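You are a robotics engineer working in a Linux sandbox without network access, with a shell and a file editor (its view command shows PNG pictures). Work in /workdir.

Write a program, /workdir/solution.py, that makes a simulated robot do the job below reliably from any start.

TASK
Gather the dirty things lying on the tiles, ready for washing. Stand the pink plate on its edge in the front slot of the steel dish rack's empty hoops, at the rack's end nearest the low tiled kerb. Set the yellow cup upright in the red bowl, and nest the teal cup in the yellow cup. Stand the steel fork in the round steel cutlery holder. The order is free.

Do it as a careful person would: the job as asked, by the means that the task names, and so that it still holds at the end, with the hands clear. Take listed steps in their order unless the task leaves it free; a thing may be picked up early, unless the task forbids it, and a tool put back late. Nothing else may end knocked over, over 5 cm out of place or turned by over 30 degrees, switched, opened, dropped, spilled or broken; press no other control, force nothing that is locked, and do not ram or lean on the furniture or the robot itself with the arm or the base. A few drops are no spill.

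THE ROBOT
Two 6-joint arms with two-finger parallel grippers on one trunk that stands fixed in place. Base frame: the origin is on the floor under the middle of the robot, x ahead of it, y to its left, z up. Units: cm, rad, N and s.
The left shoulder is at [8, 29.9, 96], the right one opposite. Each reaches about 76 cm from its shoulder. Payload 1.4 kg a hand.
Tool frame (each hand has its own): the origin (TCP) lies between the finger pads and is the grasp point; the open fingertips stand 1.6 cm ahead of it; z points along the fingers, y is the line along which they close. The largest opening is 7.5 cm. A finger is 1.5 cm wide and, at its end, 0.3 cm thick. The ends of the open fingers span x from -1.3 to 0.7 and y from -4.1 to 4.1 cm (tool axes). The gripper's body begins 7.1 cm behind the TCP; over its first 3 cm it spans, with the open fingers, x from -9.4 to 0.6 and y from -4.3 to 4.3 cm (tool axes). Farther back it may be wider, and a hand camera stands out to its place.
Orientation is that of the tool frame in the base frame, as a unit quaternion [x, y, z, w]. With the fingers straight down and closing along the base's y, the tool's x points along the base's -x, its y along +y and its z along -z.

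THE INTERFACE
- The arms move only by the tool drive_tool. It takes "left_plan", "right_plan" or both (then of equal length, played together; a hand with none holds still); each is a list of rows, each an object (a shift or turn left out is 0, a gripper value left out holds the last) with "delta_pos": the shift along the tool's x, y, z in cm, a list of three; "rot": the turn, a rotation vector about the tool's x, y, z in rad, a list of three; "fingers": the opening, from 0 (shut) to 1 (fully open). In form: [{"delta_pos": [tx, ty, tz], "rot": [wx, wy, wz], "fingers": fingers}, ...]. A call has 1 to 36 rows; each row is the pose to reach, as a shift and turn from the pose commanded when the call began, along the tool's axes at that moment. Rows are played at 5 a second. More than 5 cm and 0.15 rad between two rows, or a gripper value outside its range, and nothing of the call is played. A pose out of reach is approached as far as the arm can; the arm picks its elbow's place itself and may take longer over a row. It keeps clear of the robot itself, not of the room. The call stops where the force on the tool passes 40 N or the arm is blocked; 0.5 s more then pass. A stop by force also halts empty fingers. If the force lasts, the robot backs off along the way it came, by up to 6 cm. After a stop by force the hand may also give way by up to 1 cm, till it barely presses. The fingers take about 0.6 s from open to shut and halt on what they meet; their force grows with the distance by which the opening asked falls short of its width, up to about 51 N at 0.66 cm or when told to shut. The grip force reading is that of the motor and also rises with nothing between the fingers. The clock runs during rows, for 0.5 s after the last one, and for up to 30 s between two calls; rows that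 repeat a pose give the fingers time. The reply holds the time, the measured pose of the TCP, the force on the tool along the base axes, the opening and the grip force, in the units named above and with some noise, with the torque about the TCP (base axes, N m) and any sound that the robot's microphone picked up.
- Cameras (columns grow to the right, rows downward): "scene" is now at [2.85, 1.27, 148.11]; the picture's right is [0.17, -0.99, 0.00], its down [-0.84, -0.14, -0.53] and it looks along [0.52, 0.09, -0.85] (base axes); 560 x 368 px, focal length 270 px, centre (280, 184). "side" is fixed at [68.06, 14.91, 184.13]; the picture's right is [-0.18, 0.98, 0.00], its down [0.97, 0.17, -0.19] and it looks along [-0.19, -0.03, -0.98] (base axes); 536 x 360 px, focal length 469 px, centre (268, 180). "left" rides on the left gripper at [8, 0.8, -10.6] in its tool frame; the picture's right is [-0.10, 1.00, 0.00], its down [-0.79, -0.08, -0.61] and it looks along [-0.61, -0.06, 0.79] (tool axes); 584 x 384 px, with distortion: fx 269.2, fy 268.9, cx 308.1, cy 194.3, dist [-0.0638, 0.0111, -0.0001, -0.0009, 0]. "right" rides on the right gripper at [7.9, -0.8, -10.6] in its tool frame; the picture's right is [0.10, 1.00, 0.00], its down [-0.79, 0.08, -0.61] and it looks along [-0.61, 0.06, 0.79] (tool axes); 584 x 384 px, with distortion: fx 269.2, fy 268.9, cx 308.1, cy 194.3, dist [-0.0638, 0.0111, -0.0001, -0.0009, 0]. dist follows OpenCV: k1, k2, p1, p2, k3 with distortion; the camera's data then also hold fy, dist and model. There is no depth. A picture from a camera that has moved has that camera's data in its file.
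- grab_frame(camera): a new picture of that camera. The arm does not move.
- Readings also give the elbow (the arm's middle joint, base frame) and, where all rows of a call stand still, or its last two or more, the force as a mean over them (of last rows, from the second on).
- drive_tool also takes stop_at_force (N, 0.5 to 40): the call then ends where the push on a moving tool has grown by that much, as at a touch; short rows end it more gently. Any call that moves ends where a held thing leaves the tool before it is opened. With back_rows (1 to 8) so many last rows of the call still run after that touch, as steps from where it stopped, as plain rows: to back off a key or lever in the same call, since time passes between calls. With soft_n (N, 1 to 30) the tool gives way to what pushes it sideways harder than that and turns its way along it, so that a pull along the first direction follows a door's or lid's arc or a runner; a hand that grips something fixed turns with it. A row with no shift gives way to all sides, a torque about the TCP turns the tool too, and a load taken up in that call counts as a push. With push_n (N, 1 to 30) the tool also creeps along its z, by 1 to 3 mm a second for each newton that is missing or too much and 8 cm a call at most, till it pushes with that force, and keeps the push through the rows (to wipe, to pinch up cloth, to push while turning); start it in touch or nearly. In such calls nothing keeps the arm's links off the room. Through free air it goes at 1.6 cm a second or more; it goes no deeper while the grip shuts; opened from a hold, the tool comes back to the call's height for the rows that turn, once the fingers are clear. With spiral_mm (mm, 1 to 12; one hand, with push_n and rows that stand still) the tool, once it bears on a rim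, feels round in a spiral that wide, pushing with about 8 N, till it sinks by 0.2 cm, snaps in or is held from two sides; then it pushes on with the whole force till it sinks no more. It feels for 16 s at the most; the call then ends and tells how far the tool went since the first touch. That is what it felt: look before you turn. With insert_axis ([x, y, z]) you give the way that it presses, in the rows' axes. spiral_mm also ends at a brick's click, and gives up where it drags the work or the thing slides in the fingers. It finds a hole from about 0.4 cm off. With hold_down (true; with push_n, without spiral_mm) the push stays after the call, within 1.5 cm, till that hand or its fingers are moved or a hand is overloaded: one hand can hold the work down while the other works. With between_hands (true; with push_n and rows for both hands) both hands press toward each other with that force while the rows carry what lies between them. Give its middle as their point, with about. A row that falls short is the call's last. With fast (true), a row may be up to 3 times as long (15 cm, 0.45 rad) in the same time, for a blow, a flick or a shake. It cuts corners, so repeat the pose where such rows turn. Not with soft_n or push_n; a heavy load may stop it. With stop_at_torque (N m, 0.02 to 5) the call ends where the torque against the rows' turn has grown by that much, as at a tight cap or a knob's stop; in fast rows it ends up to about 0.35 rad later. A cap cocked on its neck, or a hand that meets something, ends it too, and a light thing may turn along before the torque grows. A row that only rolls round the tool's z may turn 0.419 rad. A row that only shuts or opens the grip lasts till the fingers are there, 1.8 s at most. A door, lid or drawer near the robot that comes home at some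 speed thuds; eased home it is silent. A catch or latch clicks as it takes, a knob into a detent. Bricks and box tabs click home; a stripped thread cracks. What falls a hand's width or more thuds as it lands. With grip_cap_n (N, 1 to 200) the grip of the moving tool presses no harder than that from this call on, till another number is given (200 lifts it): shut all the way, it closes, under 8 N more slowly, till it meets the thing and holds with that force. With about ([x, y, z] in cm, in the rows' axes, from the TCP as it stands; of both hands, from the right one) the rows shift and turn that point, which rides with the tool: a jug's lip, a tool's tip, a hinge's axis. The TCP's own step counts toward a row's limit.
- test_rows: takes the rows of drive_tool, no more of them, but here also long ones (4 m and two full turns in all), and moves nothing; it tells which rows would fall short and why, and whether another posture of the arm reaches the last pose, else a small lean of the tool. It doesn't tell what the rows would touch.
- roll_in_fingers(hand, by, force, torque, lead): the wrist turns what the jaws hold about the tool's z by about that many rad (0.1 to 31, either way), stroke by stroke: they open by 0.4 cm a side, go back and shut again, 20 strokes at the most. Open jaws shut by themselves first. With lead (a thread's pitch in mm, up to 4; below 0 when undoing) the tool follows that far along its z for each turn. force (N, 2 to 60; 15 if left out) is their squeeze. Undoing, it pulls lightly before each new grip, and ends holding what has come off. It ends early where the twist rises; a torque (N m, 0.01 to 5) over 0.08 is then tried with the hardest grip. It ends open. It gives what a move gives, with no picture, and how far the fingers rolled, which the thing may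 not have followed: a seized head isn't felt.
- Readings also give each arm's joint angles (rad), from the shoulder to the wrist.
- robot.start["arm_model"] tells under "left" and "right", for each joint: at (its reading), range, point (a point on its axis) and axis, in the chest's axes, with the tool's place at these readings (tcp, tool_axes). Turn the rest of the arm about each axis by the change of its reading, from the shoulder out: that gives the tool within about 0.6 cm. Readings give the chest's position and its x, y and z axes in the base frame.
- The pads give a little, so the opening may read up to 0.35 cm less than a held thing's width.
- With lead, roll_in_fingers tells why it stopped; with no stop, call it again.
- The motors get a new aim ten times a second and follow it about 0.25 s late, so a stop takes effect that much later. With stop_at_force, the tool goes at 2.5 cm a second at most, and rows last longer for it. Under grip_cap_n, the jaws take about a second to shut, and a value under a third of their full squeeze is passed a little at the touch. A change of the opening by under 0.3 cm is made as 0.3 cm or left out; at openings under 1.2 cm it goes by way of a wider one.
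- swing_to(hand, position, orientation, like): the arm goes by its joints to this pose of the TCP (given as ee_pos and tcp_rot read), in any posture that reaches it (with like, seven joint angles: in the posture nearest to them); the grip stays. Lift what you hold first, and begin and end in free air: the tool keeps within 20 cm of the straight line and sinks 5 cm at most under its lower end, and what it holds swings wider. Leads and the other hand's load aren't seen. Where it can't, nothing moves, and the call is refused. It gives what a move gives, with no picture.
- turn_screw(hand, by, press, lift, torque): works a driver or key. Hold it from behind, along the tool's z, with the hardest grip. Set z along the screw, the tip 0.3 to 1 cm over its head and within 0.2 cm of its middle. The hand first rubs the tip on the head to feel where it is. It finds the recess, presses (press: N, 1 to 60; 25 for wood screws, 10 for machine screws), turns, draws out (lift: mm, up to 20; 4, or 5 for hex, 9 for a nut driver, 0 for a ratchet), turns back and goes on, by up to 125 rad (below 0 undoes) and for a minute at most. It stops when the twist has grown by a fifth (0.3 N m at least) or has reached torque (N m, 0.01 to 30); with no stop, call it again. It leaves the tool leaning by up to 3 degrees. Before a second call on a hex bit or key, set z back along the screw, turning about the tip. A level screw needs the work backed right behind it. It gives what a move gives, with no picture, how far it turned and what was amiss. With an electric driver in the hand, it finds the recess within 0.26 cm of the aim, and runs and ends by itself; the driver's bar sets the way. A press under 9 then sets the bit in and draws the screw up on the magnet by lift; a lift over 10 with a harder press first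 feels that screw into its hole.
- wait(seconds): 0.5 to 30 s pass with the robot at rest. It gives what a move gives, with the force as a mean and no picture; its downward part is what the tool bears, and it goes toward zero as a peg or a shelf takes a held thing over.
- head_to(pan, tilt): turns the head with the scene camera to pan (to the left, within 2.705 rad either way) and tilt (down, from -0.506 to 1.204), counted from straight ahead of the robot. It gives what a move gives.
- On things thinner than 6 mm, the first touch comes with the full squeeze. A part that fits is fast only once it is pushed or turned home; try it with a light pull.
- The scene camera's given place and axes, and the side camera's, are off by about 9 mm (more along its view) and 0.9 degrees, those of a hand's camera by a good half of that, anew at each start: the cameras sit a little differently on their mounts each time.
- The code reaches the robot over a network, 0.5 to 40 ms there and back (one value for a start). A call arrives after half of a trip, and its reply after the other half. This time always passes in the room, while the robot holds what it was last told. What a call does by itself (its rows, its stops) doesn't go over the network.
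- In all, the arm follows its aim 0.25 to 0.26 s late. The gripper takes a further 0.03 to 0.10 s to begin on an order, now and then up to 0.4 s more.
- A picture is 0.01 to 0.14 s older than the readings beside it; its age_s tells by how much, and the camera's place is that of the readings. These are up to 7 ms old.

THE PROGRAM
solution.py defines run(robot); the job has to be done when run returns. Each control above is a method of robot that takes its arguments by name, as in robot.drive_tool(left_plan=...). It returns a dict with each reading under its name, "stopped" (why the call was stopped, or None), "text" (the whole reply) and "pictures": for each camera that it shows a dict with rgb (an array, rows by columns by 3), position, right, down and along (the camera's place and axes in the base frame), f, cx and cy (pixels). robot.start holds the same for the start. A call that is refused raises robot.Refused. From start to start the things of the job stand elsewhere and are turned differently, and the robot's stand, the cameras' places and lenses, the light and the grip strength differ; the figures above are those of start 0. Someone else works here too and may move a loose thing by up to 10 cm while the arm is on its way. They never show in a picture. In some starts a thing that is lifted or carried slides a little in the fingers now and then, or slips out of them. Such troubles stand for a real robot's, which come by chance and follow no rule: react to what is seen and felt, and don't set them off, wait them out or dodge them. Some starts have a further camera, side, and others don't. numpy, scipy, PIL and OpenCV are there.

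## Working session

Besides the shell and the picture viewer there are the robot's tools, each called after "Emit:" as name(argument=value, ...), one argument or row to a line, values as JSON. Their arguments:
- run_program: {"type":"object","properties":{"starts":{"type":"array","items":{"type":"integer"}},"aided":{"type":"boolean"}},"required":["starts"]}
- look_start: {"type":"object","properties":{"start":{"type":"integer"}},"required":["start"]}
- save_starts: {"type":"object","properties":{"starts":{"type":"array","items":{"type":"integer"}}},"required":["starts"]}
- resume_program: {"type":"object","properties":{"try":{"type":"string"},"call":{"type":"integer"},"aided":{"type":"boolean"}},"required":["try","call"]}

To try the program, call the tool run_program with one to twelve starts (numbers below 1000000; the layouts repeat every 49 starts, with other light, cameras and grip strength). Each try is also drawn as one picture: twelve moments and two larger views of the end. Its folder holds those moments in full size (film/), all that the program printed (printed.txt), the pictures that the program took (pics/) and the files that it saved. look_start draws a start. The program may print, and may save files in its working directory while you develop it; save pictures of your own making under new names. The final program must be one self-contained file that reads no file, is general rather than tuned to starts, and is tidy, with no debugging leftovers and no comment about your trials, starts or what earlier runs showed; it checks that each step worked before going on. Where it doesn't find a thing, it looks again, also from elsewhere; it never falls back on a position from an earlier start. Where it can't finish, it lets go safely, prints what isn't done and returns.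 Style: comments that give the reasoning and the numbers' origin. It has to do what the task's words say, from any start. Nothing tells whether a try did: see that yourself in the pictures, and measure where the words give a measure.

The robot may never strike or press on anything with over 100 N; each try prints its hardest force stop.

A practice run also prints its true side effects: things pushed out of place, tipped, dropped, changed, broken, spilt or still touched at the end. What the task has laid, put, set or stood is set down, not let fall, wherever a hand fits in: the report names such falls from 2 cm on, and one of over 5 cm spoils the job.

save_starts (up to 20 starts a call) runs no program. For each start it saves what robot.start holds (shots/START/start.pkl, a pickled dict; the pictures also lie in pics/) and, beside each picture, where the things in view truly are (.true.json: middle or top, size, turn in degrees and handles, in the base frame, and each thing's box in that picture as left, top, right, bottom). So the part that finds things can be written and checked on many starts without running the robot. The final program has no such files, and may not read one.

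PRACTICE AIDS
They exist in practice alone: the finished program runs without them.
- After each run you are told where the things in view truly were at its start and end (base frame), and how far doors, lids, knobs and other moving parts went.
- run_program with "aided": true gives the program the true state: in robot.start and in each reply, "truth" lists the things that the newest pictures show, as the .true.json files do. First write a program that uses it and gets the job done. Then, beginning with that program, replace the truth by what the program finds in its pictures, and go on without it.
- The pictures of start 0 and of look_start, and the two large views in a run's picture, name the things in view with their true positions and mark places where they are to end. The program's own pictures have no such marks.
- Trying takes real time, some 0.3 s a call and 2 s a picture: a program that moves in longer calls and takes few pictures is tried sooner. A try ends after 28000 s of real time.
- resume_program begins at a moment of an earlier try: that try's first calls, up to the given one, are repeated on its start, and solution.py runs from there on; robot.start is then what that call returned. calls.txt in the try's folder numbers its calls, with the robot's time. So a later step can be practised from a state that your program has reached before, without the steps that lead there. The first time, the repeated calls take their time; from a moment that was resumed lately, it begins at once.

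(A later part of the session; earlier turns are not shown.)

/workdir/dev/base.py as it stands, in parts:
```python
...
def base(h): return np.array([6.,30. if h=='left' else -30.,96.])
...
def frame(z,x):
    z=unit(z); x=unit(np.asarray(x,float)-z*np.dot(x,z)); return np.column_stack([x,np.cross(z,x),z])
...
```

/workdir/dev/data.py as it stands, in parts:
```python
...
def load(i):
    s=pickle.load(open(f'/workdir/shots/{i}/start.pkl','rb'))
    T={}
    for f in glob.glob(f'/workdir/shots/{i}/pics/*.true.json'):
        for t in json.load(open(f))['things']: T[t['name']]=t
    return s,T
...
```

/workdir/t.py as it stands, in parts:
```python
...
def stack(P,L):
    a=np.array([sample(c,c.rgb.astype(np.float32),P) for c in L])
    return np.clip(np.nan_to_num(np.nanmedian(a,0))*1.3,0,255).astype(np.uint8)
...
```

View /workdir/start0/pics/000_scene.png

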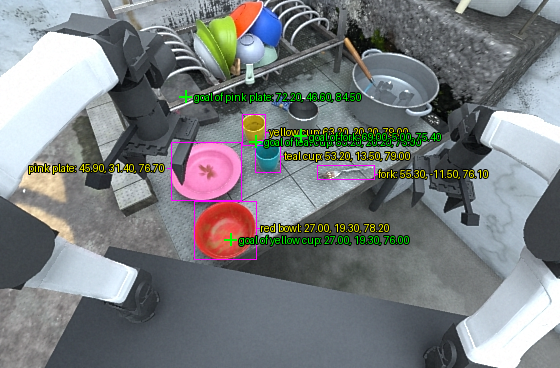

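```bash
cd /workdir; cat dev/mont.py; python3 dev/mont.py m0.png 3 1 shots/{2,9,21,25,28,33,4,31,7}/pics/000_scene.png; python3 dev/mont.py m1.png 3 1 shots/{2,9,21,25,28,33,4,31,7}/pics/000_left.png
```

```text
import sys
from PIL import Image,ImageDraw
def mont(files,out,cols=3,scale=1):
    ims=[Image.open(f).convert('RGB') for f in files]
    w,h=int(584*scale),int(384*scale)
    im=Image.new('RGB',(w*min(cols,len(ims)),h*((len(ims)+cols-1)//cols)))
    for i,(f,a) in enumerate(zip(files,ims)):
        if scale!=1: a=a.resize((int(a.width*scale),int(a.height*scale)),Image.LANCZOS)
        ImageDraw.Draw(a).text((3,3),f.split('/')[-1],fill=(255,255,0))
        im.paste(a,(w*(i%cols),h*(i//cols)))
    im.save(out)
if __name__=='__main__': mont(sys.argv[4:],sys.argv[1],int(sys.argv[2]),float(sys.argv[3]))
```

View /workdir/m0.png

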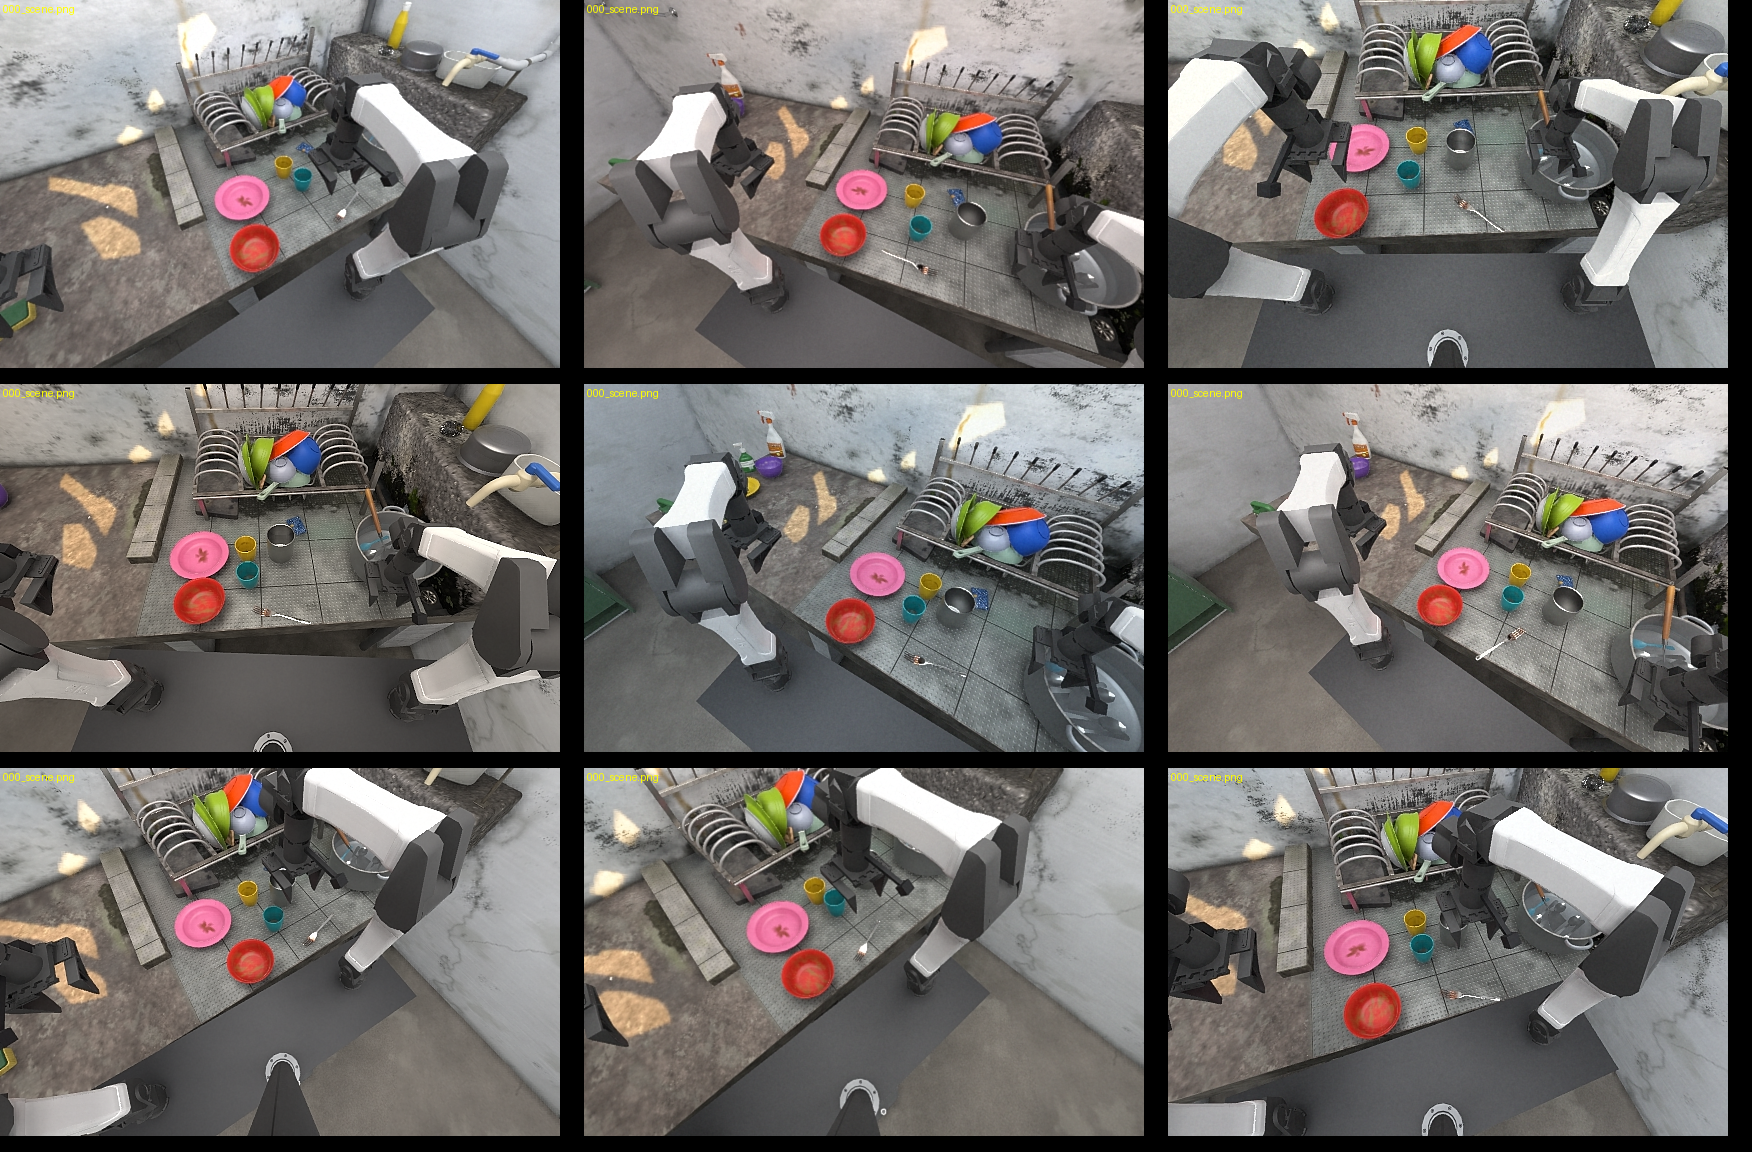

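View /workdir/m1.png

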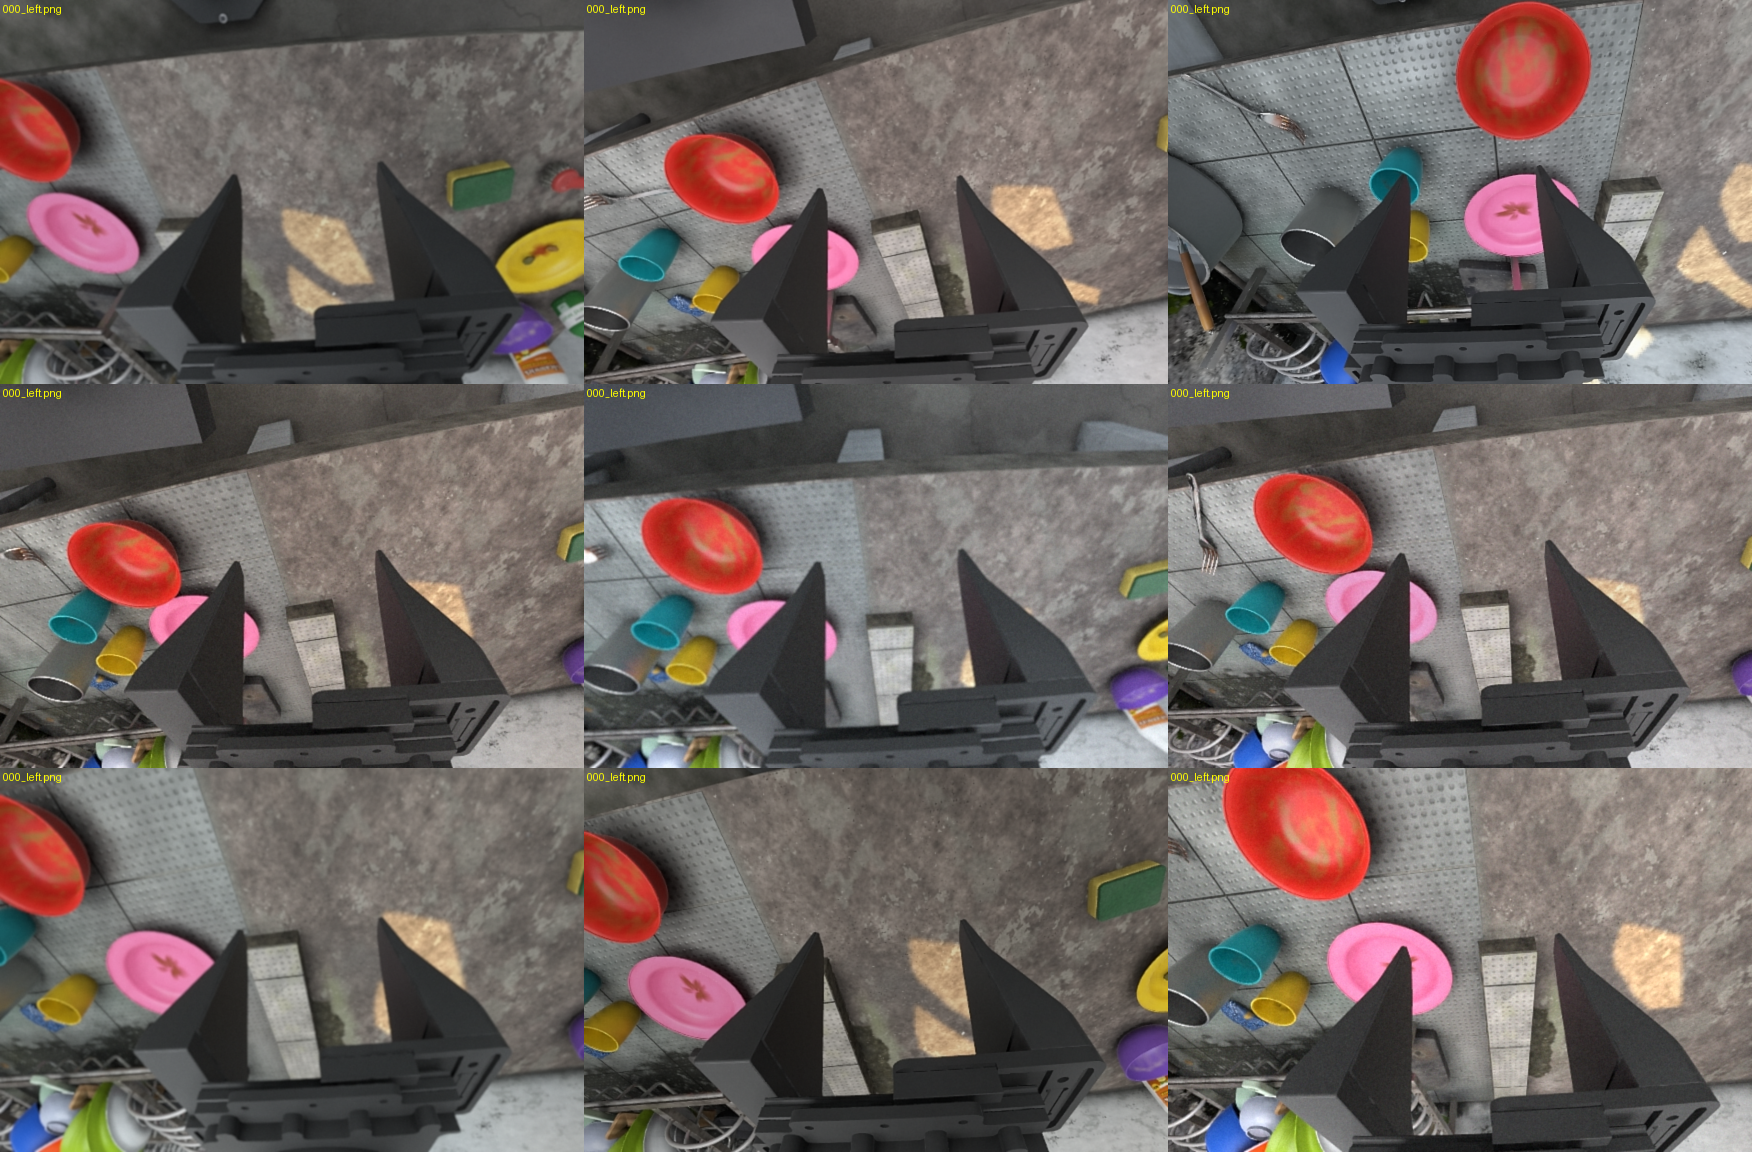

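```bash
mkdir -p /workdir/src; cd /workdir/src
cat > p1_geometry.py <<'EOF'
import copy
import itertools
import math

import cv2
import numpy as np
from scipy.ndimage import gaussian_filter1d, map_coordinates
from scipy.optimize import least_squares
from scipy.spatial.transform import Rotation


class Trouble(Exception):
    """A step did not work out; the message says what was seen or felt."""


# --------------------------------------------------------------------------------------------
# Geometry. Poses are 4 x 4 matrices, lengths are in cm.
# --------------------------------------------------------------------------------------------
DEG = math.pi / 180
UP = np.array([0.0, 0.0, 1.0])


def unit(v):
    return np.asarray(v, float) / np.linalg.norm(v)


def shift(x=0.0, y=0.0, z=0.0):
    pose = np.eye(4)
    pose[:3, 3] = x, y, z
    return pose


def turn(axis, angle):
    """Turn about x (0), y (1) or z (2)."""
    pose = np.eye(4)
    a, b = (axis + 1) % 3, (axis + 2) % 3
    pose[a, a] = pose[b, b] = math.cos(angle)
    pose[b, a] = math.sin(angle)
    pose[a, b] = -pose[b, a]
    return pose


def twist(six):
    """The pose made of a shift and a rotation vector."""
    pose = shift(*six[:3])
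    pose[:3, :3] = cv2.Rodrigues(np.array(six[3:], float))[0]
    return pose


def untwist(pose):
    return np.r_[pose[:3, 3], Rotation.from_matrix(pose[:3, :3]).as_rotvec()]


def inverse(pose):
    back = np.eye(4)
    back[:3, :3] = pose[:3, :3].T
    back[:3, 3] = -pose[:3, :3].T @ pose[:3, 3]
    return back


def carry(pose, points):
    return np.asarray(points, float) @ pose[:3, :3].T + pose[:3, 3]


def apart(a, b):
    """Distance and angle between two poses."""
    cosine = (np.sum(a[:3, :3] * b[:3, :3]) - 1) / 2
    return np.linalg.norm(a[:3, 3] - b[:3, 3]), math.acos(min(1.0, max(-1.0, cosine)))


def between(a, b, count):
    """Evenly spaced poses after a, up to b."""
    step = untwist(inverse(a) @ b)
    return [a @ twist(step * (k + 1) / count) for k in range(count)]


def circle(radius, z=0.0, count=48):
    angles = np.arange(count) * 2 * math.pi / count
    return np.column_stack([radius * np.cos(angles), radius * np.sin(angles), np.full(count, z)])


def jacobian(function, x, step=1e-4):
    at_x = function(x)
    return np.column_stack([(function(x + step * e) - at_x) / step for e in np.eye(len(x))])


# --------------------------------------------------------------------------------------------
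# Arm kinematics, in closed form from the axes in robot.start["arm_model"]: a turning base,
# three parallel joints, a sideways joint and a roll. The left arm counts three joints the
# other way round.
# --------------------------------------------------------------------------------------------
UPPER_ARM, FOREARM, WRIST_LINK, FOREARM_KINK = 26.4, 25.225, 7.4, 0.2405
WRIST_IN_TOOL = np.array([-4.4, 0.0, -16.63])
JOINT_LOW = np.array([-2.583, -1.536, 0.035, -1.536, 0.035, -2.059])
JOINT_HIGH = np.array([3.019, 2.059, 3.054, 1.536, 3.107, 2.059])
FINGERS_DOWN = np.diag([-1.0, 1.0, -1.0, 1.0])
FULL_GAP = 7.5


def forward(side, q):
    """Tool pose and the places of shoulder, elbow and both wrist joints; side is 1 for left."""
    shoulder = shift(6, 30 * side, 96) @ turn(2, -side * q[0]) @ shift(2)
    elbow = shoulder @ turn(1, q[1]) @ shift(z=UPPER_ARM)
    pitch = elbow @ turn(1, q[2] - FOREARM_KINK) @ shift(z=FOREARM)
    wrist = pitch @ turn(1, q[3] + FOREARM_KINK - math.pi) @ shift(z=-WRIST_LINK)
    tool = (wrist @ turn(0, side * (q[4] - math.pi / 2)) @ turn(2, side * q[5])
            @ FINGERS_DOWN @ shift(*-WRIST_IN_TOOL))
    return tool, np.array([link[:3, 3] for link in (shoulder, elbow, pitch, wrist)])


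def backward(side, tool):
    """Joint angles for a tool pose, elbow up, or None if it is too far away."""
    x, y, z = carry(tool, WRIST_IN_TOOL) - (6, 30 * side, 96)
    yaw = math.atan2(y, x)
    local = turn(2, -yaw) @ tool @ FINGERS_DOWN
    pitch = math.atan2(local[0, 2], local[2, 2])
    sideways = math.asin(min(1.0, max(-1.0, -local[1, 2])))
    roll = math.atan2(local[1, 0], local[1, 1])
    out = math.hypot(x, y) - 2 + WRIST_LINK * math.sin(pitch)
    up = z + WRIST_LINK * math.cos(pitch)
    cosine = (out ** 2 + up ** 2 - UPPER_ARM ** 2 - FOREARM ** 2) / (2 * UPPER_ARM * FOREARM)
    if abs(cosine) > 1:
        return None
    bend = math.acos(cosine)
    lift = math.atan2(out, up) - math.atan2(FOREARM * math.sin(bend), UPPER_ARM + FOREARM * cosine)
    elbow = bend + FOREARM_KINK
    return np.array([-side * yaw, lift, elbow, pitch + math.pi - lift - elbow,
                     math.pi / 2 + side * sideways, side * roll])


def slack(q):
    """How far (rad) a posture stays from the joints' ends and from a fully stretched elbow."""
    if q is None:
        return -1.0
    return min((q - JOINT_LOW).min(), (JOINT_HIGH - q).min(), (q[2] - FOREARM_KINK) / 2)


# --------------------------------------------------------------------------------------------
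# Pictures
# --------------------------------------------------------------------------------------------
class View:
    """A picture together with its camera's pose."""

    def __init__(self, picture):
        self.rgb = picture["rgb"]
        u, _, v = np.linalg.svd(np.column_stack([picture[k] for k in ("right", "down", "along")]))
        self.pose = shift(*picture["position"])
        self.pose[:3, :3] = u @ v
        self.focal = np.array([picture["f"], picture.get("fy", picture["f"])], float)
        self.centre = np.array([picture["cx"], picture["cy"]], float)
        self.distortion = np.array(picture.get("dist", [0] * 5), float)
        # Logarithmic grey makes contrasts the same under any exposure.
        self.grey = np.log(cv2.cvtColor(self.rgb, cv2.COLOR_RGB2GRAY).astype(np.float32) + 12)

    def at(self, pose):
        other = copy.copy(self)
        other.pose = pose
        return other

    def project(self, points):
        """Pixels of points; those behind or far beside the camera land outside the picture."""
        local = (np.asarray(points, float) - self.pose[:3, 3]) @ self.pose[:3, :3]
        depth = np.maximum(local[..., 2], 1e-3)
        x, y = local[..., 0] / depth, local[..., 1] / depth
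        k1, k2, p1, p2, k3 = self.distortion
        r2 = np.minimum(x * x + y * y, 2.5)
        gain = 1 + r2 * (k1 + r2 * (k2 + r2 * k3))
        bent = np.stack([x * gain + 2 * p1 * x * y + p2 * (r2 + 2 * x * x),
                         y * gain + 2 * p2 * x * y + p1 * (r2 + 2 * y * y)], -1)
        return np.where(local[..., 2:] > 1, bent * self.focal + self.centre, -999.0)

    def rays(self, pixels):
        (fx, fy), (cx, cy) = self.focal, self.centre
        lens = np.array([[fx, 0, cx], [0, fy, cy], [0, 0, 1]])
        flat = cv2.undistortPoints(np.array(pixels, float).reshape(-1, 1, 2), lens, self.distortion)
        return np.column_stack([flat[:, 0], np.ones(len(flat))]) @ self.pose[:3, :3].T

    def on_level(self, pixels, z):
        rays, eye = self.rays(pixels), self.pose[:3, 3]
        return eye + rays * ((z - eye[2]) / rays[:, 2:])

    def sample(self, image, points):
        """Values of a float image where the points appear, NaN outside it."""
        return lookup(image, self.project(points))


def lookup(image, pixels):
    flat = pixels.reshape(-1, 2).astype(np.float32)
    padded = np.resize(flat, (-(-len(flat) // 1024), 1024, 2))   # remap wants a modest 2-D map
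    values = cv2.remap(image, padded, None, cv2.INTER_LINEAR, borderValue=(np.nan,) * 4)
    return values.reshape(-1, *image.shape[2:])[:len(flat)].reshape(pixels.shape[:-1] + image.shape[2:])
EOF
cat > /workdir/dev/t_geom.py <<'EOF'
import sys,pickle; sys.path.insert(0,'/workdir/dev')
exec(open('/workdir/src/p1_geometry.py').read())
import base
L=pickle.load(open('/workdir/runs/005_start7/log.pkl','rb'))
for c,x,r in L[:30:3]:
    for h,s in (('left',1),('right',-1)):
        q=np.delete(r[h+'_joint angles'],2); T,_=forward(s,q); p,R=base.pose(r,h)
        G=shift(*p); G[:3,:3]=R
        print(np.round(apart(T,G),4),np.abs(backward(s,T)-q).max().round(6),end='   ')
    print()
print({k:v for k,v in r.items() if k not in('pictures','text','truth')})
print(x['pictures'][c].keys())
EOF
python3 /workdir/dev/t_geom.py
```

```text
[0.0255 0.0018] 0.0   [0.0335 0.0007] 0.0   
[0.0338 0.0013] 0.0   [0.0335 0.0007] 0.0   
[0.0762 0.0032] 0.0   [0.0335 0.0007] 0.0   
[0.0466 0.0018] 0.0   [0.0335 0.0007] 0.0   
[0.0439 0.0015] 0.0   [0.0268 0.0023] 0.0   
[0.0439 0.0015] 0.0   [0.059  0.0017] 0.0   
[0.0439 0.0015] 0.0   [0.0402 0.0026] 0.0   
[0.0439 0.0015] 0.0   [0.0494 0.0023] 0.0   
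{'stopped': None, 't': 57.0, 'left_ee_pos': [25.08, 45.01, 102.76], 'left_tcp_rot': [-0.256, 0.963, 0.016, 0.081], 'left_force': [1.5, 0.4, -0.1], 'left_mean force': [0.97, 0.37, -0.54], 'left_torque': [0.03, 0.01, -0.01], 'left_finger_gap': 2.99, 'left_grasp_force': 0.0, 'left_joint angles': [-0.663, -0.077, 0.0, 1.693, 1.363, 1.538, -0.141], 'left_elbow': [5.99, 29.99, 122.3], 'right_ee_pos': [24.95, -45.01, 102.66], 'right_tcp_rot': [0.252, 0.964, -0.014, 0.083], 'right_force': [-0.5, -0.3, -2.5], 'right_mean force': [-0.74, -0.08, -2.23], 'right_torque': [-0.01, -0.06, 0.04], 'right_finger_gap': 2.99, 'right_grasp_force': 0.0, 'right_joint angles': [-0.668, -0.084, 0.0, 1.703, 1.36, 1.532, -0.154], 'right_elbow': [5.8, -29.9, 122.31], "right joints allow a turn about the tool's z of": [2.269, -1.92], 'chest position': [0.01, -0.02, 95.99], 'chest axes': [[1.0, 0.0, 0.0], [0.0, 1.0, 0.0], [0.0, 0.0, 1.0]], 'head pan, tilt': [-0.34, 1.051]}
dict_keys(['position', 'right', 'down', 'along', 'f', 'cx', 'cy', 'fy', 'dist', 'model', 'age_s', 'rgb'])
```

```bash
cd /workdir; ls runs/005_start7/pics | head -40; python3 dev/mont.py m0.png 3 1 $(ls runs/005_start7/pics/*.png | sed -n '1,3p;10,12p;20,25p')
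```

```text
000_left.json
000_left.png
000_right.json
000_right.png
000_scene.json
000_scene.png
000_side.json
000_side.png
002_left.json
002_left.png
004_left.json
004_left.png
007_left.json
007_left.png
009_left.json
009_left.png
012_left.json
012_left.png
015_left.json
015_left.png
017_left.json
017_left.png
019_left.json
019_left.png
022_left.json
022_left.png
025_left.json
025_left.png
028_left.json
028_left.png
030_right.json
030_right.png
032_right.json
032_right.png
035_right.json
035_right.png
037_right.json
037_right.png
040_right.json
040_right.png
```

View /workdir/m0.png

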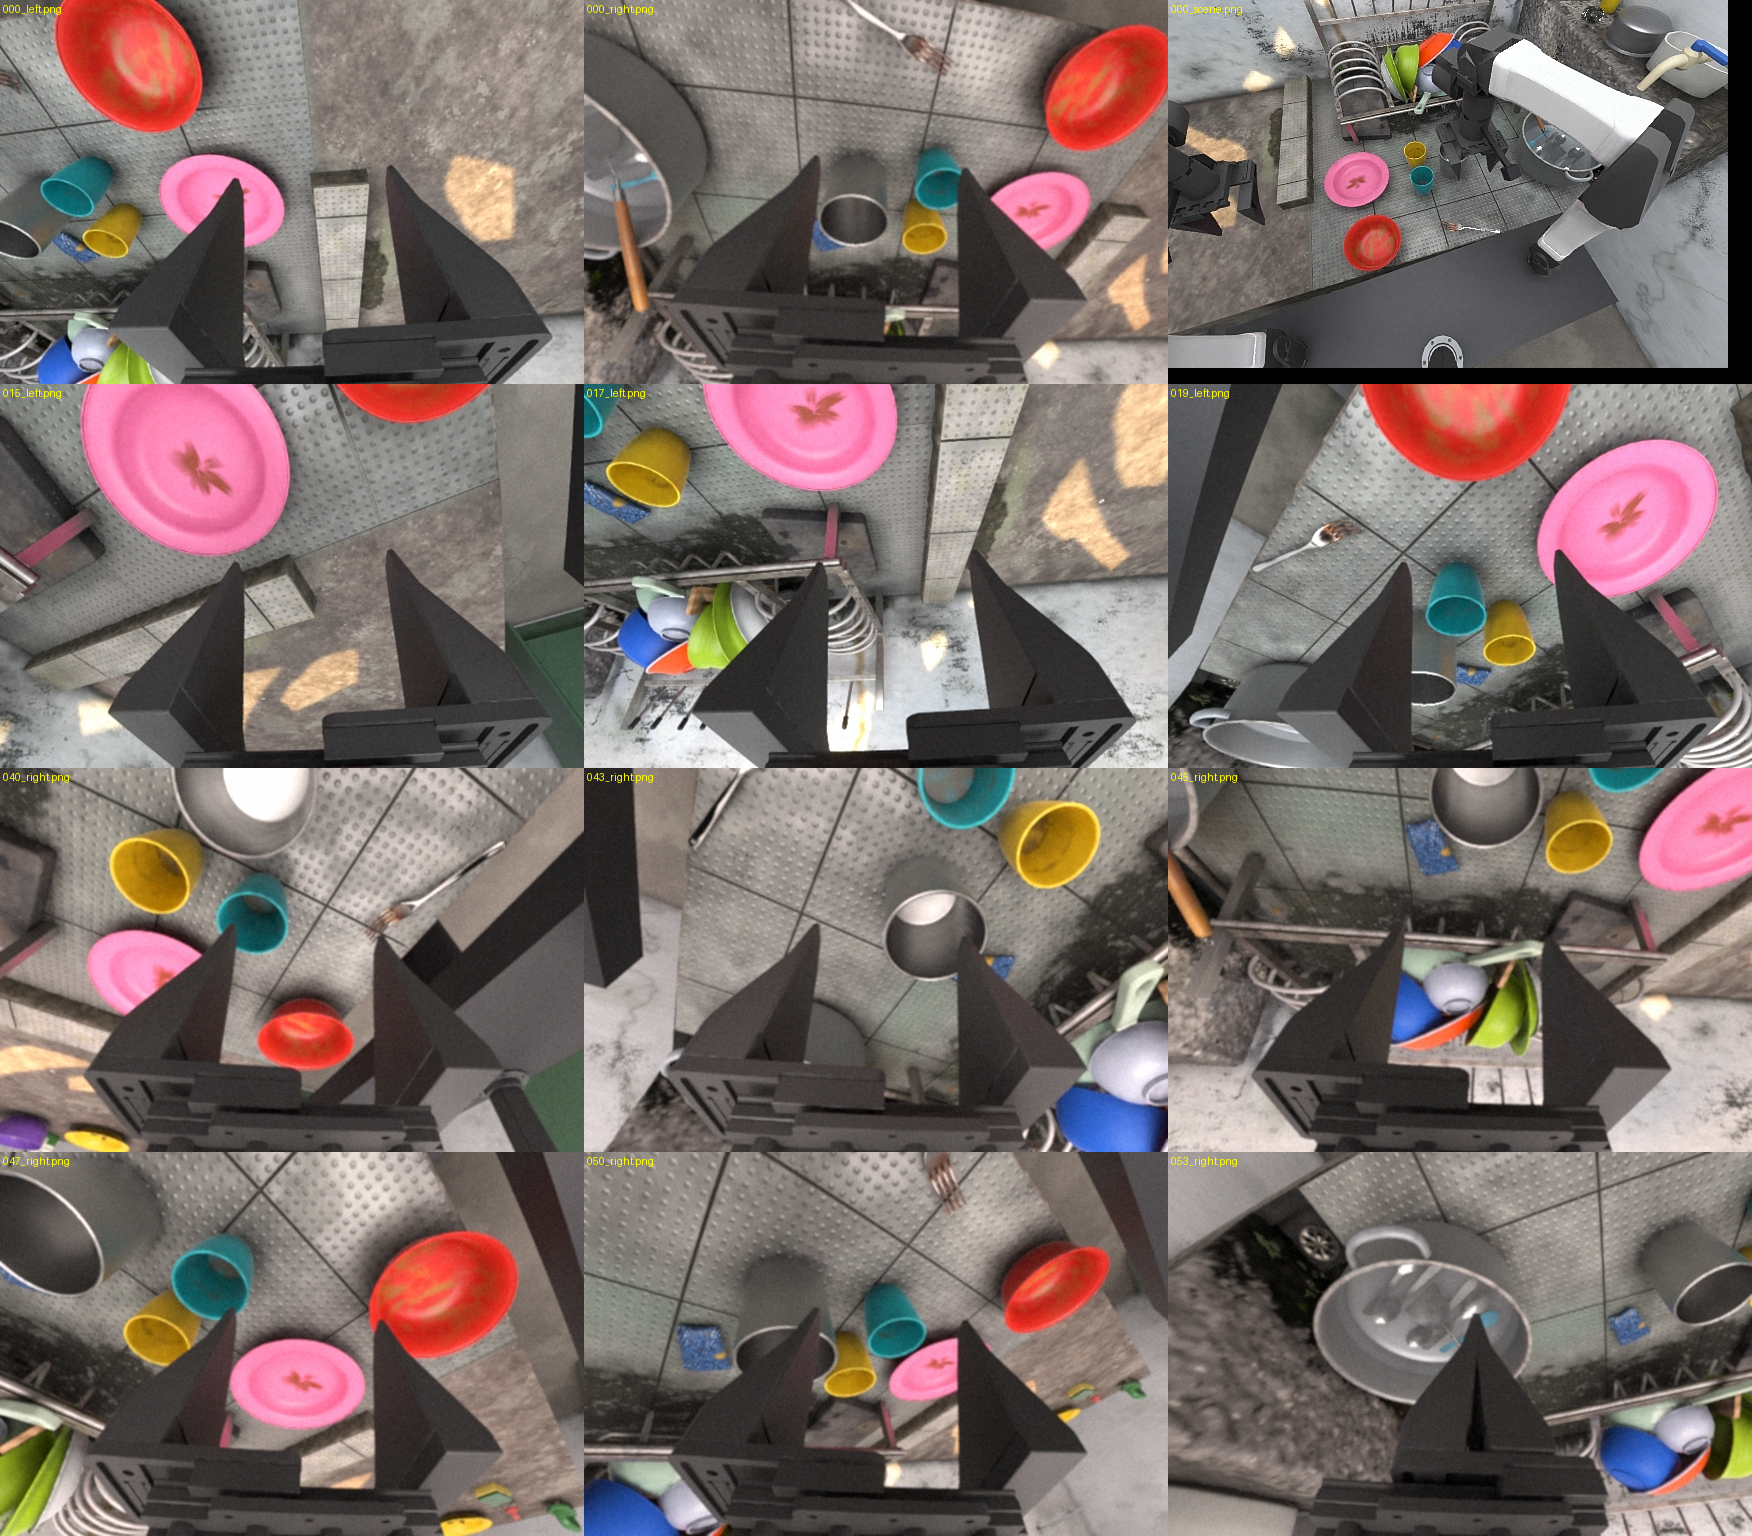

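```bash
cd /workdir/src
cat > p2_room.py <<'EOF'


# --------------------------------------------------------------------------------------------
# The washing place. The room frame has its origin on the floor under the plate's slot, x into
# the rack, y toward the kerb and z up. The fixtures' shapes are given in this frame; where the
# frame lies is found in the pictures. Sizes are triangulated from camera views.
# --------------------------------------------------------------------------------------------
TILES = 75.0                                   # height of the counter
COUNTER_EDGE = -58.0
TILE_PITCH = 20.0
# Tile joints as (axis they are constant in, that coordinate, from, to).
TILE_JOINTS = [(0, -43.3, -58, 21), (0, -23.3, -58, 21), (1, 4.65, -56, -9),
               (1, -15.35, -56, -9), (1, -35.35, -56, -9), (1, -55.35, -56, -9)]
RAIL_TOP = 88.6                                # the rails that carry the hoops and the plate
HOOP_X = [-2.9, 3.0, 8.4, 13.3, 19.0, 24.4]    # the slot lies between the first two
HOOP_HALF_WIDTH, HOOP_RISE = 8.4, 5.8


def hoop(x, angles):
    return np.column_stack([np.full(len(angles), x), HOOP_HALF_WIDTH * np.sin(angles),
                            RAIL_TOP + HOOP_RISE * np.cos(angles)])


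def joint_marks(view, reach):
    """Finds the dark tile joints within reach (cm) of where the view expects them.

    Returns the marks' rays in the camera's frame, their axes and their true coordinates.
    """
    across = np.arange(-reach - 0.7, reach + 0.71, 0.1)
    along = np.linspace(-1.4, 1.4, 9)
    marks = []
    for axis, place, first, last in TILE_JOINTS:
        stations = np.arange(first, last, 2.5)
        points = np.full((len(stations), len(along), len(across), 3), TILES)
        points[..., axis] = place + across
        points[..., 1 - axis] = (stations[:, None] + along)[..., None]
        grey = view.sample(view.grey, points)
        depth = np.nan_to_num(np.minimum(grey[..., :-14], grey[..., 14:]) - grey[..., 7:-7], nan=-1)
        # The tiles' dots are dark too, but only a joint is dark all along a station.
        depth = gaussian_filter1d(np.sort(depth, 1)[:, 2:6].mean(1), 1.0, axis=1)
        for profile, station in zip(depth, stations):
            k = profile.argmax()
            if profile[k] > 0.09 and 0 < k < len(profile) - 1:
                weight = np.clip(profile - 0.4 * profile[k], 0, None)
                weight[np.abs(np.arange(len(profile)) - k) > 4] = 0
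                point = np.full(3, TILES)
                point[axis], point[1 - axis] = place + np.average(across[7:-7], weights=weight), station
                marks.append((*point, axis, place))
    marks = np.reshape(marks, (-1, 5))
    return carry(inverse(view.pose), marks[:, :3]), marks[:, 3].astype(int), marks[:, 4]


def register(view, prior, guess=np.zeros(6)):
    """Corrects a camera pose of known uncertainty until the tile joints fit.

    Returns the correction (a twist in the camera's frame), its covariance and the number of
    marks that agree within a millimetre.
    """
    x, stiffness = np.array(guess, float), np.linalg.inv(prior)
    for reach, scales in ((3.0, (1.0, 0.4)), (1.2, (0.3, 0.12)), (0.6, (0.07,))):
        rays, axes, places = joint_marks(view.at(view.pose @ twist(x)), reach)
        if len(rays) < 8:
            return np.zeros(6), prior, 0

        def misses(x):
            pose = view.pose @ twist(x)
            d = rays @ pose[:3, :3].T
            return pose[axes, 3] + d[np.arange(len(d)), axes] * (TILES - pose[2, 3]) / d[:, 2] - places

        for scale in np.repeat(scales, 5):     # ever less weight for marks that do not fit
            miss, slope = misses(x), jacobian(misses, x)
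            weighted = slope.T / (1 + (miss / scale) ** 2) ** 2 / 0.1 ** 2
            information = weighted @ slope + stiffness
            x = x - np.linalg.solve(information, weighted @ miss + stiffness @ x)
    return x, np.linalg.inv(information), int(np.sum(np.abs(misses(x)) < 0.1))


def tile_grids(view):
    """The likeliest poses of a joint crossing, from a view in the robot's base frame."""
    cells = int(TILE_PITCH * 4)                # 4 samples a cm
    steps = np.arange(-3 * cells, 3 * cells) / 4
    grid = np.stack([*np.meshgrid(steps, steps), np.full((len(steps),) * 2, TILES)], -1)
    middle = shift(50)                         # the middle of the arms' working space
    plan = np.nan_to_num(view.sample(view.grey, carry(middle, grid)))
    found = []
    for degrees in range(90):
        spin = cv2.getRotationMatrix2D((3.0 * cells,) * 2, degrees, 1)
        turned, score, phase = cv2.warpAffine(plan, spin, plan.shape), 0, []
        for image in (turned, turned.T):
            smooth = cv2.blur(image, (1, 13))
            depth = np.minimum(np.roll(smooth, 3, 1), np.roll(smooth, -3, 1)) - smooth
            folded = np.clip(depth - 0.05, 0, 0.15).sum(0).reshape(-1, cells).sum(0)
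            folded = gaussian_filter1d(folded, 1.5, mode="wrap")
            score += folded.max() - np.median(folded)
            phase.append(folded.argmax() / 4)
        found.append((score, middle @ turn(2, degrees * DEG) @ shift(*phase)))
    return [pose for _, pose in sorted(found, key=lambda f: -f[0])[:3]]


def rack_match(view, slop):
    """How well bright wires show where the empty hoops should be, give or take slop (cm)."""
    wires = np.vstack([hoop(x, np.linspace(-0.9, 0.9, 11)) for x in HOOP_X])
    tries = np.array(list(itertools.product(np.arange(-slop, slop + 0.01, 0.4), [-slop, 0, slop], [0])))
    points = wires + tries[:, None]
    wire, before, behind = (view.sample(view.grey, points + (dx, 0, 0)) for dx in (0, -2, 2))
    return np.clip(np.nan_to_num(wire - np.maximum(before, behind)), -0.1, 0.4).mean(1).max()


# The scene camera's stated place is off by about 0.9 cm and 0.9 degrees; the grid search adds to it.
SCENE_PRIOR = np.diag([1.0] * 3 + [0.018] * 3) ** 2


def locate_room(view):
    """Returns the scene camera's pose in the room frame and how well the rack matched.

    The tile grid gives the frame up to whole tiles and quarter turns; the hoops settle those.
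    """
    candidates = []
    for crossing in tile_grids(view):
        for quarter, i, j in itertools.product(range(4), range(-5, 6), range(-5, 6)):
            base = (shift(TILE_JOINTS[0][1] + i * TILE_PITCH, TILE_JOINTS[2][1] + j * TILE_PITCH)
                    @ turn(2, quarter * math.pi / 2) @ inverse(crossing))
            # The robot stands before the counter and faces it.
            if base[0, 3] < COUNTER_EDGE and base[0, 0] > -0.2 and math.hypot(*base[:2, 3]) < 130:
                placed = view.at(base @ view.pose)
                candidates.append((rack_match(placed, 2.0), placed))
    best = (None, 0.0)
    for _, placed in sorted(candidates, key=lambda c: -c[0])[:6]:
        x, _, agreeing = register(placed, SCENE_PRIOR)
        match = rack_match(placed.at(placed.pose @ twist(x)), 0.8) * min(1, agreeing / 35)
        if match > best[1]:
            best = (placed.pose @ twist(x), match)
    return best


# --------------------------------------------------------------------------------------------
# The fingers as the hand camera sees them
# --------------------------------------------------------------------------------------------
# Corners of a finger's outline in the tool frame, y counted outward from the pad.
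FINGER_OUTLINE = np.array([[0.42, 3.23, -6.9], [0.37, 0.9, -1.0], [0.42, 0.37, 1.68],
                           [0.31, 0.11, 1.70], [-0.87, 0.05, 1.42], [-4.83, 0.29, -2.82]])


def fit_hand_camera(view, gap):
    """The camera's true pose in the tool frame, from the outline of the open fingers.

    The mount is off by about 5 mm, too much for a thin fork. The view is in the tool frame.
    """
    pieces = list(zip(FINGER_OUTLINE, FINGER_OUTLINE[1:], (10, 10, 2, 4, 12)))
    points = np.vstack([a + np.outer((np.arange(n) + 0.5) / n, b - a) for a, b, n in pieces])
    ways = np.vstack([np.tile(unit(b - a), (n, 1)) for a, b, n in pieces])
    half, mirror = len(points), np.array([1, -1, 1])
    points = points + (0, gap / 2, 0)
    points, ways = np.vstack([points, points * mirror]), np.vstack([ways, -ways * mirror])
    bright = cv2.GaussianBlur(np.log(view.rgb.astype(np.float32).max(2) + 12), (0, 0), 0.8)

    def value(pixels):
        return map_coordinates(bright, [pixels[..., 1], pixels[..., 0]], order=1, mode="nearest")

    def seen(x, points=points):
        return view.at(view.pose @ twist(x)).project(points)

    def outward(x):
        way = seen(x, points + 0.01 * ways) - seen(x)
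        return np.column_stack([-way[:, 1], way[:, 0]]) / np.linalg.norm(way, axis=1)[:, None]

    # First slide each dark outline over the picture, then settle on the edges themselves.
    x = np.zeros(6)
    pixels, normals = seen(x), outward(x)
    slides = np.array(list(itertools.product(range(-36, 37), repeat=2)), float)
    for finger in (slice(0, half), slice(half, None)):
        slid = pixels[finger] + slides[:, None]
        contrast = value(slid + 3 * normals[finger]) - value(slid - 3 * normals[finger])
        pixels[finger] = slid[np.clip(contrast, -0.3, 0.5).mean(1).argmax()]
    x[:3] = least_squares(lambda t: (seen(np.r_[t, 0, 0, 0]) - pixels).ravel(), x[:3]).x
    steps = np.arange(-4, 4.1, 0.25)[:, None, None]
    for _ in range(3):
        normals = outward(x)
        near = seen(x) + steps * normals
        rise = np.exp(value(near + 0.7 * normals)) - np.exp(value(near - 0.7 * normals))
        edges = near[rise.argmax(0), np.arange(len(points))]
        clear = value(edges + 2.5 * normals) - value(edges - 2.5 * normals) > 0.3
        x = least_squares(lambda x: np.r_[((seen(x) - edges) * normals).sum(1) * clear,
                                          x[:3] / 0.5, x[3:] / 0.006], x, loss="soft_l1").x
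    return view.pose @ twist(x), clear.mean()
EOF
cat > /workdir/dev/lib.py <<'EOF'
import sys,pickle,glob,json,time,os
sys.path.insert(0,'/workdir/dev')
for f in sorted(glob.glob('/workdir/src/p[0-9]*.py')): exec(compile(open(f).read(),f,'exec'))
np.set_printoptions(precision=2,suppress=True,linewidth=170)
def load(i):
    s=pickle.load(open(f'/workdir/shots/{i}/start.pkl','rb'))
    T={}
    for f in glob.glob(f'/workdir/shots/{i}/pics/*.true.json'):
        for t in json.load(open(f))['things']: T[t['name']]=t
    return s,T
def trueroom(T):
    t=T['left front plate slot']; return inverse(shift(t['top'][0],t['top'][1])@turn(2,math.radians(t['yaw']+90)))
EOF
cat > /workdir/dev/t_room.py <<'EOF'
from lib import *
C=pickle.load(open('/workdir/dev/cams.pkl','rb'))
for i in range(40):
    s,T=load(i); v=View(s['pictures']['scene']); t=time.time()
    P,m=locate_room(v); c=C[(i,'scene')]
    G=shift(*c.t); G[:3,:3]=c.R
    print(i,round(m,3),np.array(apart(P,G))*[1,57],round(time.time()-t,1))
EOF
cd /workdir/dev; python3 t_room.py
```

```text
0 0.169 [0.04 0.02] 0.8
1 0.301 [0.1  0.07] 0.6
2 0.3 [0.19 0.12] 0.7
3 0.297 [0.12 0.08] 0.7
4 0.166 [15.32  0.4 ] 0.8
5 0.092 [0.04 0.02] 0.8
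6 0.313 [0.73 0.52] 0.7
7 0.329 [0.06 0.04] 0.7
8 0.234 [6.42 0.18] 0.6
9 0.323 [0.1  0.06] 0.7
10 0.313 [0.04 0.02] 0.6
11 0.316 [0.04 0.02] 0.8
12 0.223 [0.05 0.03] 0.7
13 0.319 [0.04 0.02] 0.8
14 0.185 [8.4 0.7] 0.7
15 0.332 [0.04 0.03] 1.0
16 0.198 [7.17 0.43] 0.8
17 0.047 [19.14  0.58] 0.8
18 0.319 [0.1  0.06] 0.9
19 0.326 [0.14 0.09] 0.9
20 0.327 [0.09 0.06] 0.8
21 0.307 [0.08 0.05] 0.8
22 0.324 [0.05 0.03] 0.7
23 0.321 [0.08 0.05] 0.9
24 0.151 [11.48  0.22] 0.6
25 0.311 [0.17 0.09] 0.8
26 0.321 [0.25 0.16] 0.7
27 0.33 [0.04 0.02] 0.7
28 0.326 [0.15 0.09] 0.7
29 0.314 [0.2  0.11] 0.7
30 0.321 [0.02 0.01] 0.8
31 0.206 [7.36 0.72] 0.7
32 0.311 [0.21 0.15] 0.8
33 0.327 [0.01 0.01] 0.8
34 0.011 [40.13  0.25] 0.7
35 0.33 [0.08 0.05] 0.6
36 0.295 [0.08 0.05] 0.6
37 0.332 [0.09 0.05] 0.7
38 0.342 [0.39 0.26] 0.9
39 0.299 [0.26 0.18] 0.7
```

```bash
cd /workdir/dev; cat > t2.py <<'EOF'
from lib import *
for i in (4,8,14,16,17,24,31,34,7):
    s,T=load(i); v=View(s['pictures']['scene']); W=trueroom(T)
    print(i,W[:2,3],[((np.array([(W@g)[0,3]+43.3,(W@g)[1,3]-4.65])+10)%20-10,round((math.degrees(math.atan2((W@g)[1,0],(W@g)[0,0]))+45)%90-45,1)) for g in tile_grids(v)])
EOF
python3 t2.py
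```

```text
4 [-78.36   8.14] [(array([-5.31, -2.1 ]), -1.0), (array([ 4.91, -1.76]), 0.0), (array([-4.82,  2.78]), -3.0)]
8 [-77.98 -18.65] [(array([6.96, 1.29]), 1.0), (array([7.3 , 1.17]), 0.0), (array([-7.11,  1.56]), 7.0)]
14 [-79.4 -19.2] [(array([-9.79, -0.54]), -1.0), (array([-9.74, -0.72]), -2.0), (array([ 9.9 , -0.85]), 0.0)]
16 [-80.98 -29.92] [(array([8.69, 0.94]), 0.0), (array([9.02, 0.65]), -1.0), (array([-6.54,  1.4 ]), -3.0)]
17 [-82.07  18.09] [(array([-4.21,  8.37]), -43.0), (array([0.91, 0.77]), 1.0), (array([0.95, 0.95]), 0.0)]
24 [-80.78  -9.59] [(array([-6.52,  1.16]), 1.0), (array([-7.23,  5.57]), -2.0), (array([-7.74,  1.14]), 0.0)]
31 [-79.94  18.51] [(array([-6.93, -1.19]), -2.0), (array([ 4.72, -0.84]), -3.0), (array([-7.08, -1.6 ]), -1.0)]
34 [-91.13  -1.45] [(array([2.29, 0.86]), -2.0), (array([1.3 , 0.24]), -1.0), (array([3.04, 1.2 ]), -3.0)]
7 [-77.75  -5.52] [(array([9.94, 1.43]), -1.0), (array([0.51, 1.33]), 0.0), (array([1.6 , 1.57]), -2.0)]
```

```bash
cd /workdir/src; python3 - <<'EOF'
s=open('p2_room.py').read()
a=s.index('def tile_grids'); b=s.index('def rack_match')
s=s[:a]+'''def tile_matches(view):
    """Poses of the base in the room frame at which the tile joints fit a view in the base frame."""
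    steps = np.arange(-75, 75, 0.25)
    grid = np.stack([*np.meshgrid(steps, steps, indexing="ij"), np.full((len(steps),) * 2, TILES)], -1)
    middle = shift(50)                         # the middle of the arms' working space
    plan = np.nan_to_num(view.sample(view.grey, carry(middle, grid)))
    pattern = np.zeros((2, 121, 121), np.float32)            # 1 cm a cell, origin in the middle
    for axis, place, first, last in TILE_JOINTS:
        pattern[axis, 60 + round(place), 60 + first:60 + last] = 1
    found = []
    for degrees in np.arange(-80, 81, 1.5):    # the robot faces the counter, more or less
        spin = cv2.getRotationMatrix2D((len(steps) / 2,) * 2, -degrees, 1)
        turned, score = cv2.warpAffine(plan, spin, plan.shape), 0
        for axis, image in enumerate((turned, turned.T)):
            smooth = cv2.blur(image, (13, 1))
            before, behind = np.roll(smooth, 3, 0), np.roll(smooth, -3, 0)
            depth = np.minimum(before, behind) - smooth - np.abs(before - behind) / 2
            lines = cv2.dilate(np.clip(depth - 0.04, 0, 0.12), np.ones((7, 1)))[::4, ::4]
            match = cv2.filter2D(lines, -1, pattern[axis], borderType=cv2.BORDER_CONSTANT)
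            score = score + (match.T if axis else match)
        for i, j in np.argwhere(score == cv2.dilate(score, np.ones((9, 9)))):
            found.append((score[i, j], degrees, steps[4 * i], steps[4 * j]))
    return [inverse(middle @ turn(2, degrees * DEG) @ shift(x, y))
            for _, degrees, x, y in sorted(found, reverse=True)[:80]]


'''+s[b:]
a=s.index('    The tile grid gives the frame'); b=s.index('        x, _, agreeing = register(placed, SCENE_PRIOR)')
s=s[:a]+'''    The tile joints repeat, so several frames fit them; the hoops pick the right one.
    """
    candidates = [view.at(base @ view.pose) for base in tile_matches(view)]
    best = (None, 0.0)
    for placed in sorted(candidates, key=lambda c: -rack_match(c, 2.0))[:8]:
'''+s[b:]
open('p2_room.py','w').write(s)
EOF
cd ../dev; python3 t_room.py
```

```text
0 0.17 [0.02 0.01] 1.6
1 0.307 [0.4  0.26] 1.7
2 0.323 [0.36 0.22] 1.5
3 0.339 [0.27 0.18] 1.8
4 0.342 [0.53 0.33] 1.6
5 0.092 [0.03 0.01] 1.5
6 0.351 [1.74 1.17] 1.5
7 0.331 [0.01 0.01] 1.6
8 0.334 [0.09 0.06] 1.6
9 0.323 [0.12 0.08] 1.7
10 0.336 [1.01 0.61] 1.7
11 0.317 [0.04 0.02] 1.9
12 0.228 [0.41 0.23] 1.6
13 0.325 [0.16 0.09] 1.5
14 0.328 [0.15 0.1 ] 1.7
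15 0.335 [0.26 0.18] 1.5
16 0.307 [0.04 0.03] 1.6
17 0.059 [18.05  1.36] 1.5
18 0.333 [0.44 0.25] 1.5
19 0.326 [0.13 0.08] 1.6
20 0.334 [0.92 0.59] 1.8
21 0.309 [0.25 0.16] 1.5
22 0.328 [0.1  0.06] 1.5
23 0.324 [0.14 0.09] 1.5
24 0.329 [0.44 0.29] 1.6
25 0.325 [0.52 0.32] 1.8
26 0.35 [1.59 1.01] 1.6
27 0.332 [0.31 0.19] 2.0
28 0.337 [0.81 0.54] 1.7
29 0.334 [0.32 0.19] 1.8
30 0.324 [0.12 0.08] 1.7
31 0.342 [0.38 0.22] 1.6
32 0.33 [0.7  0.47] 1.5
33 0.327 [0.14 0.09] 1.9Traceback (most recent call last):
  File "/workdir/dev/t_room.py", line 7, in <module>
    print(i,round(m,3),np.array(apart(P,G))*[1,57],round(time.time()-t,1))
                                ~~~~~^^^^^
  File "/workdir/src/p1_geometry.py", line 67, in apart
    cosine = (np.sum(a[:3, :3] * b[:3, :3]) - 1) / 2
                     ~^^^^^^^^
TypeError: 'NoneType' object is not subscriptable
```

```bash
cd /workdir; python3 dev/mont.py m0.png 3 1 shots/{17,34,5,0,12,6}/pics/000_scene.png
```

```text
(no output)
```

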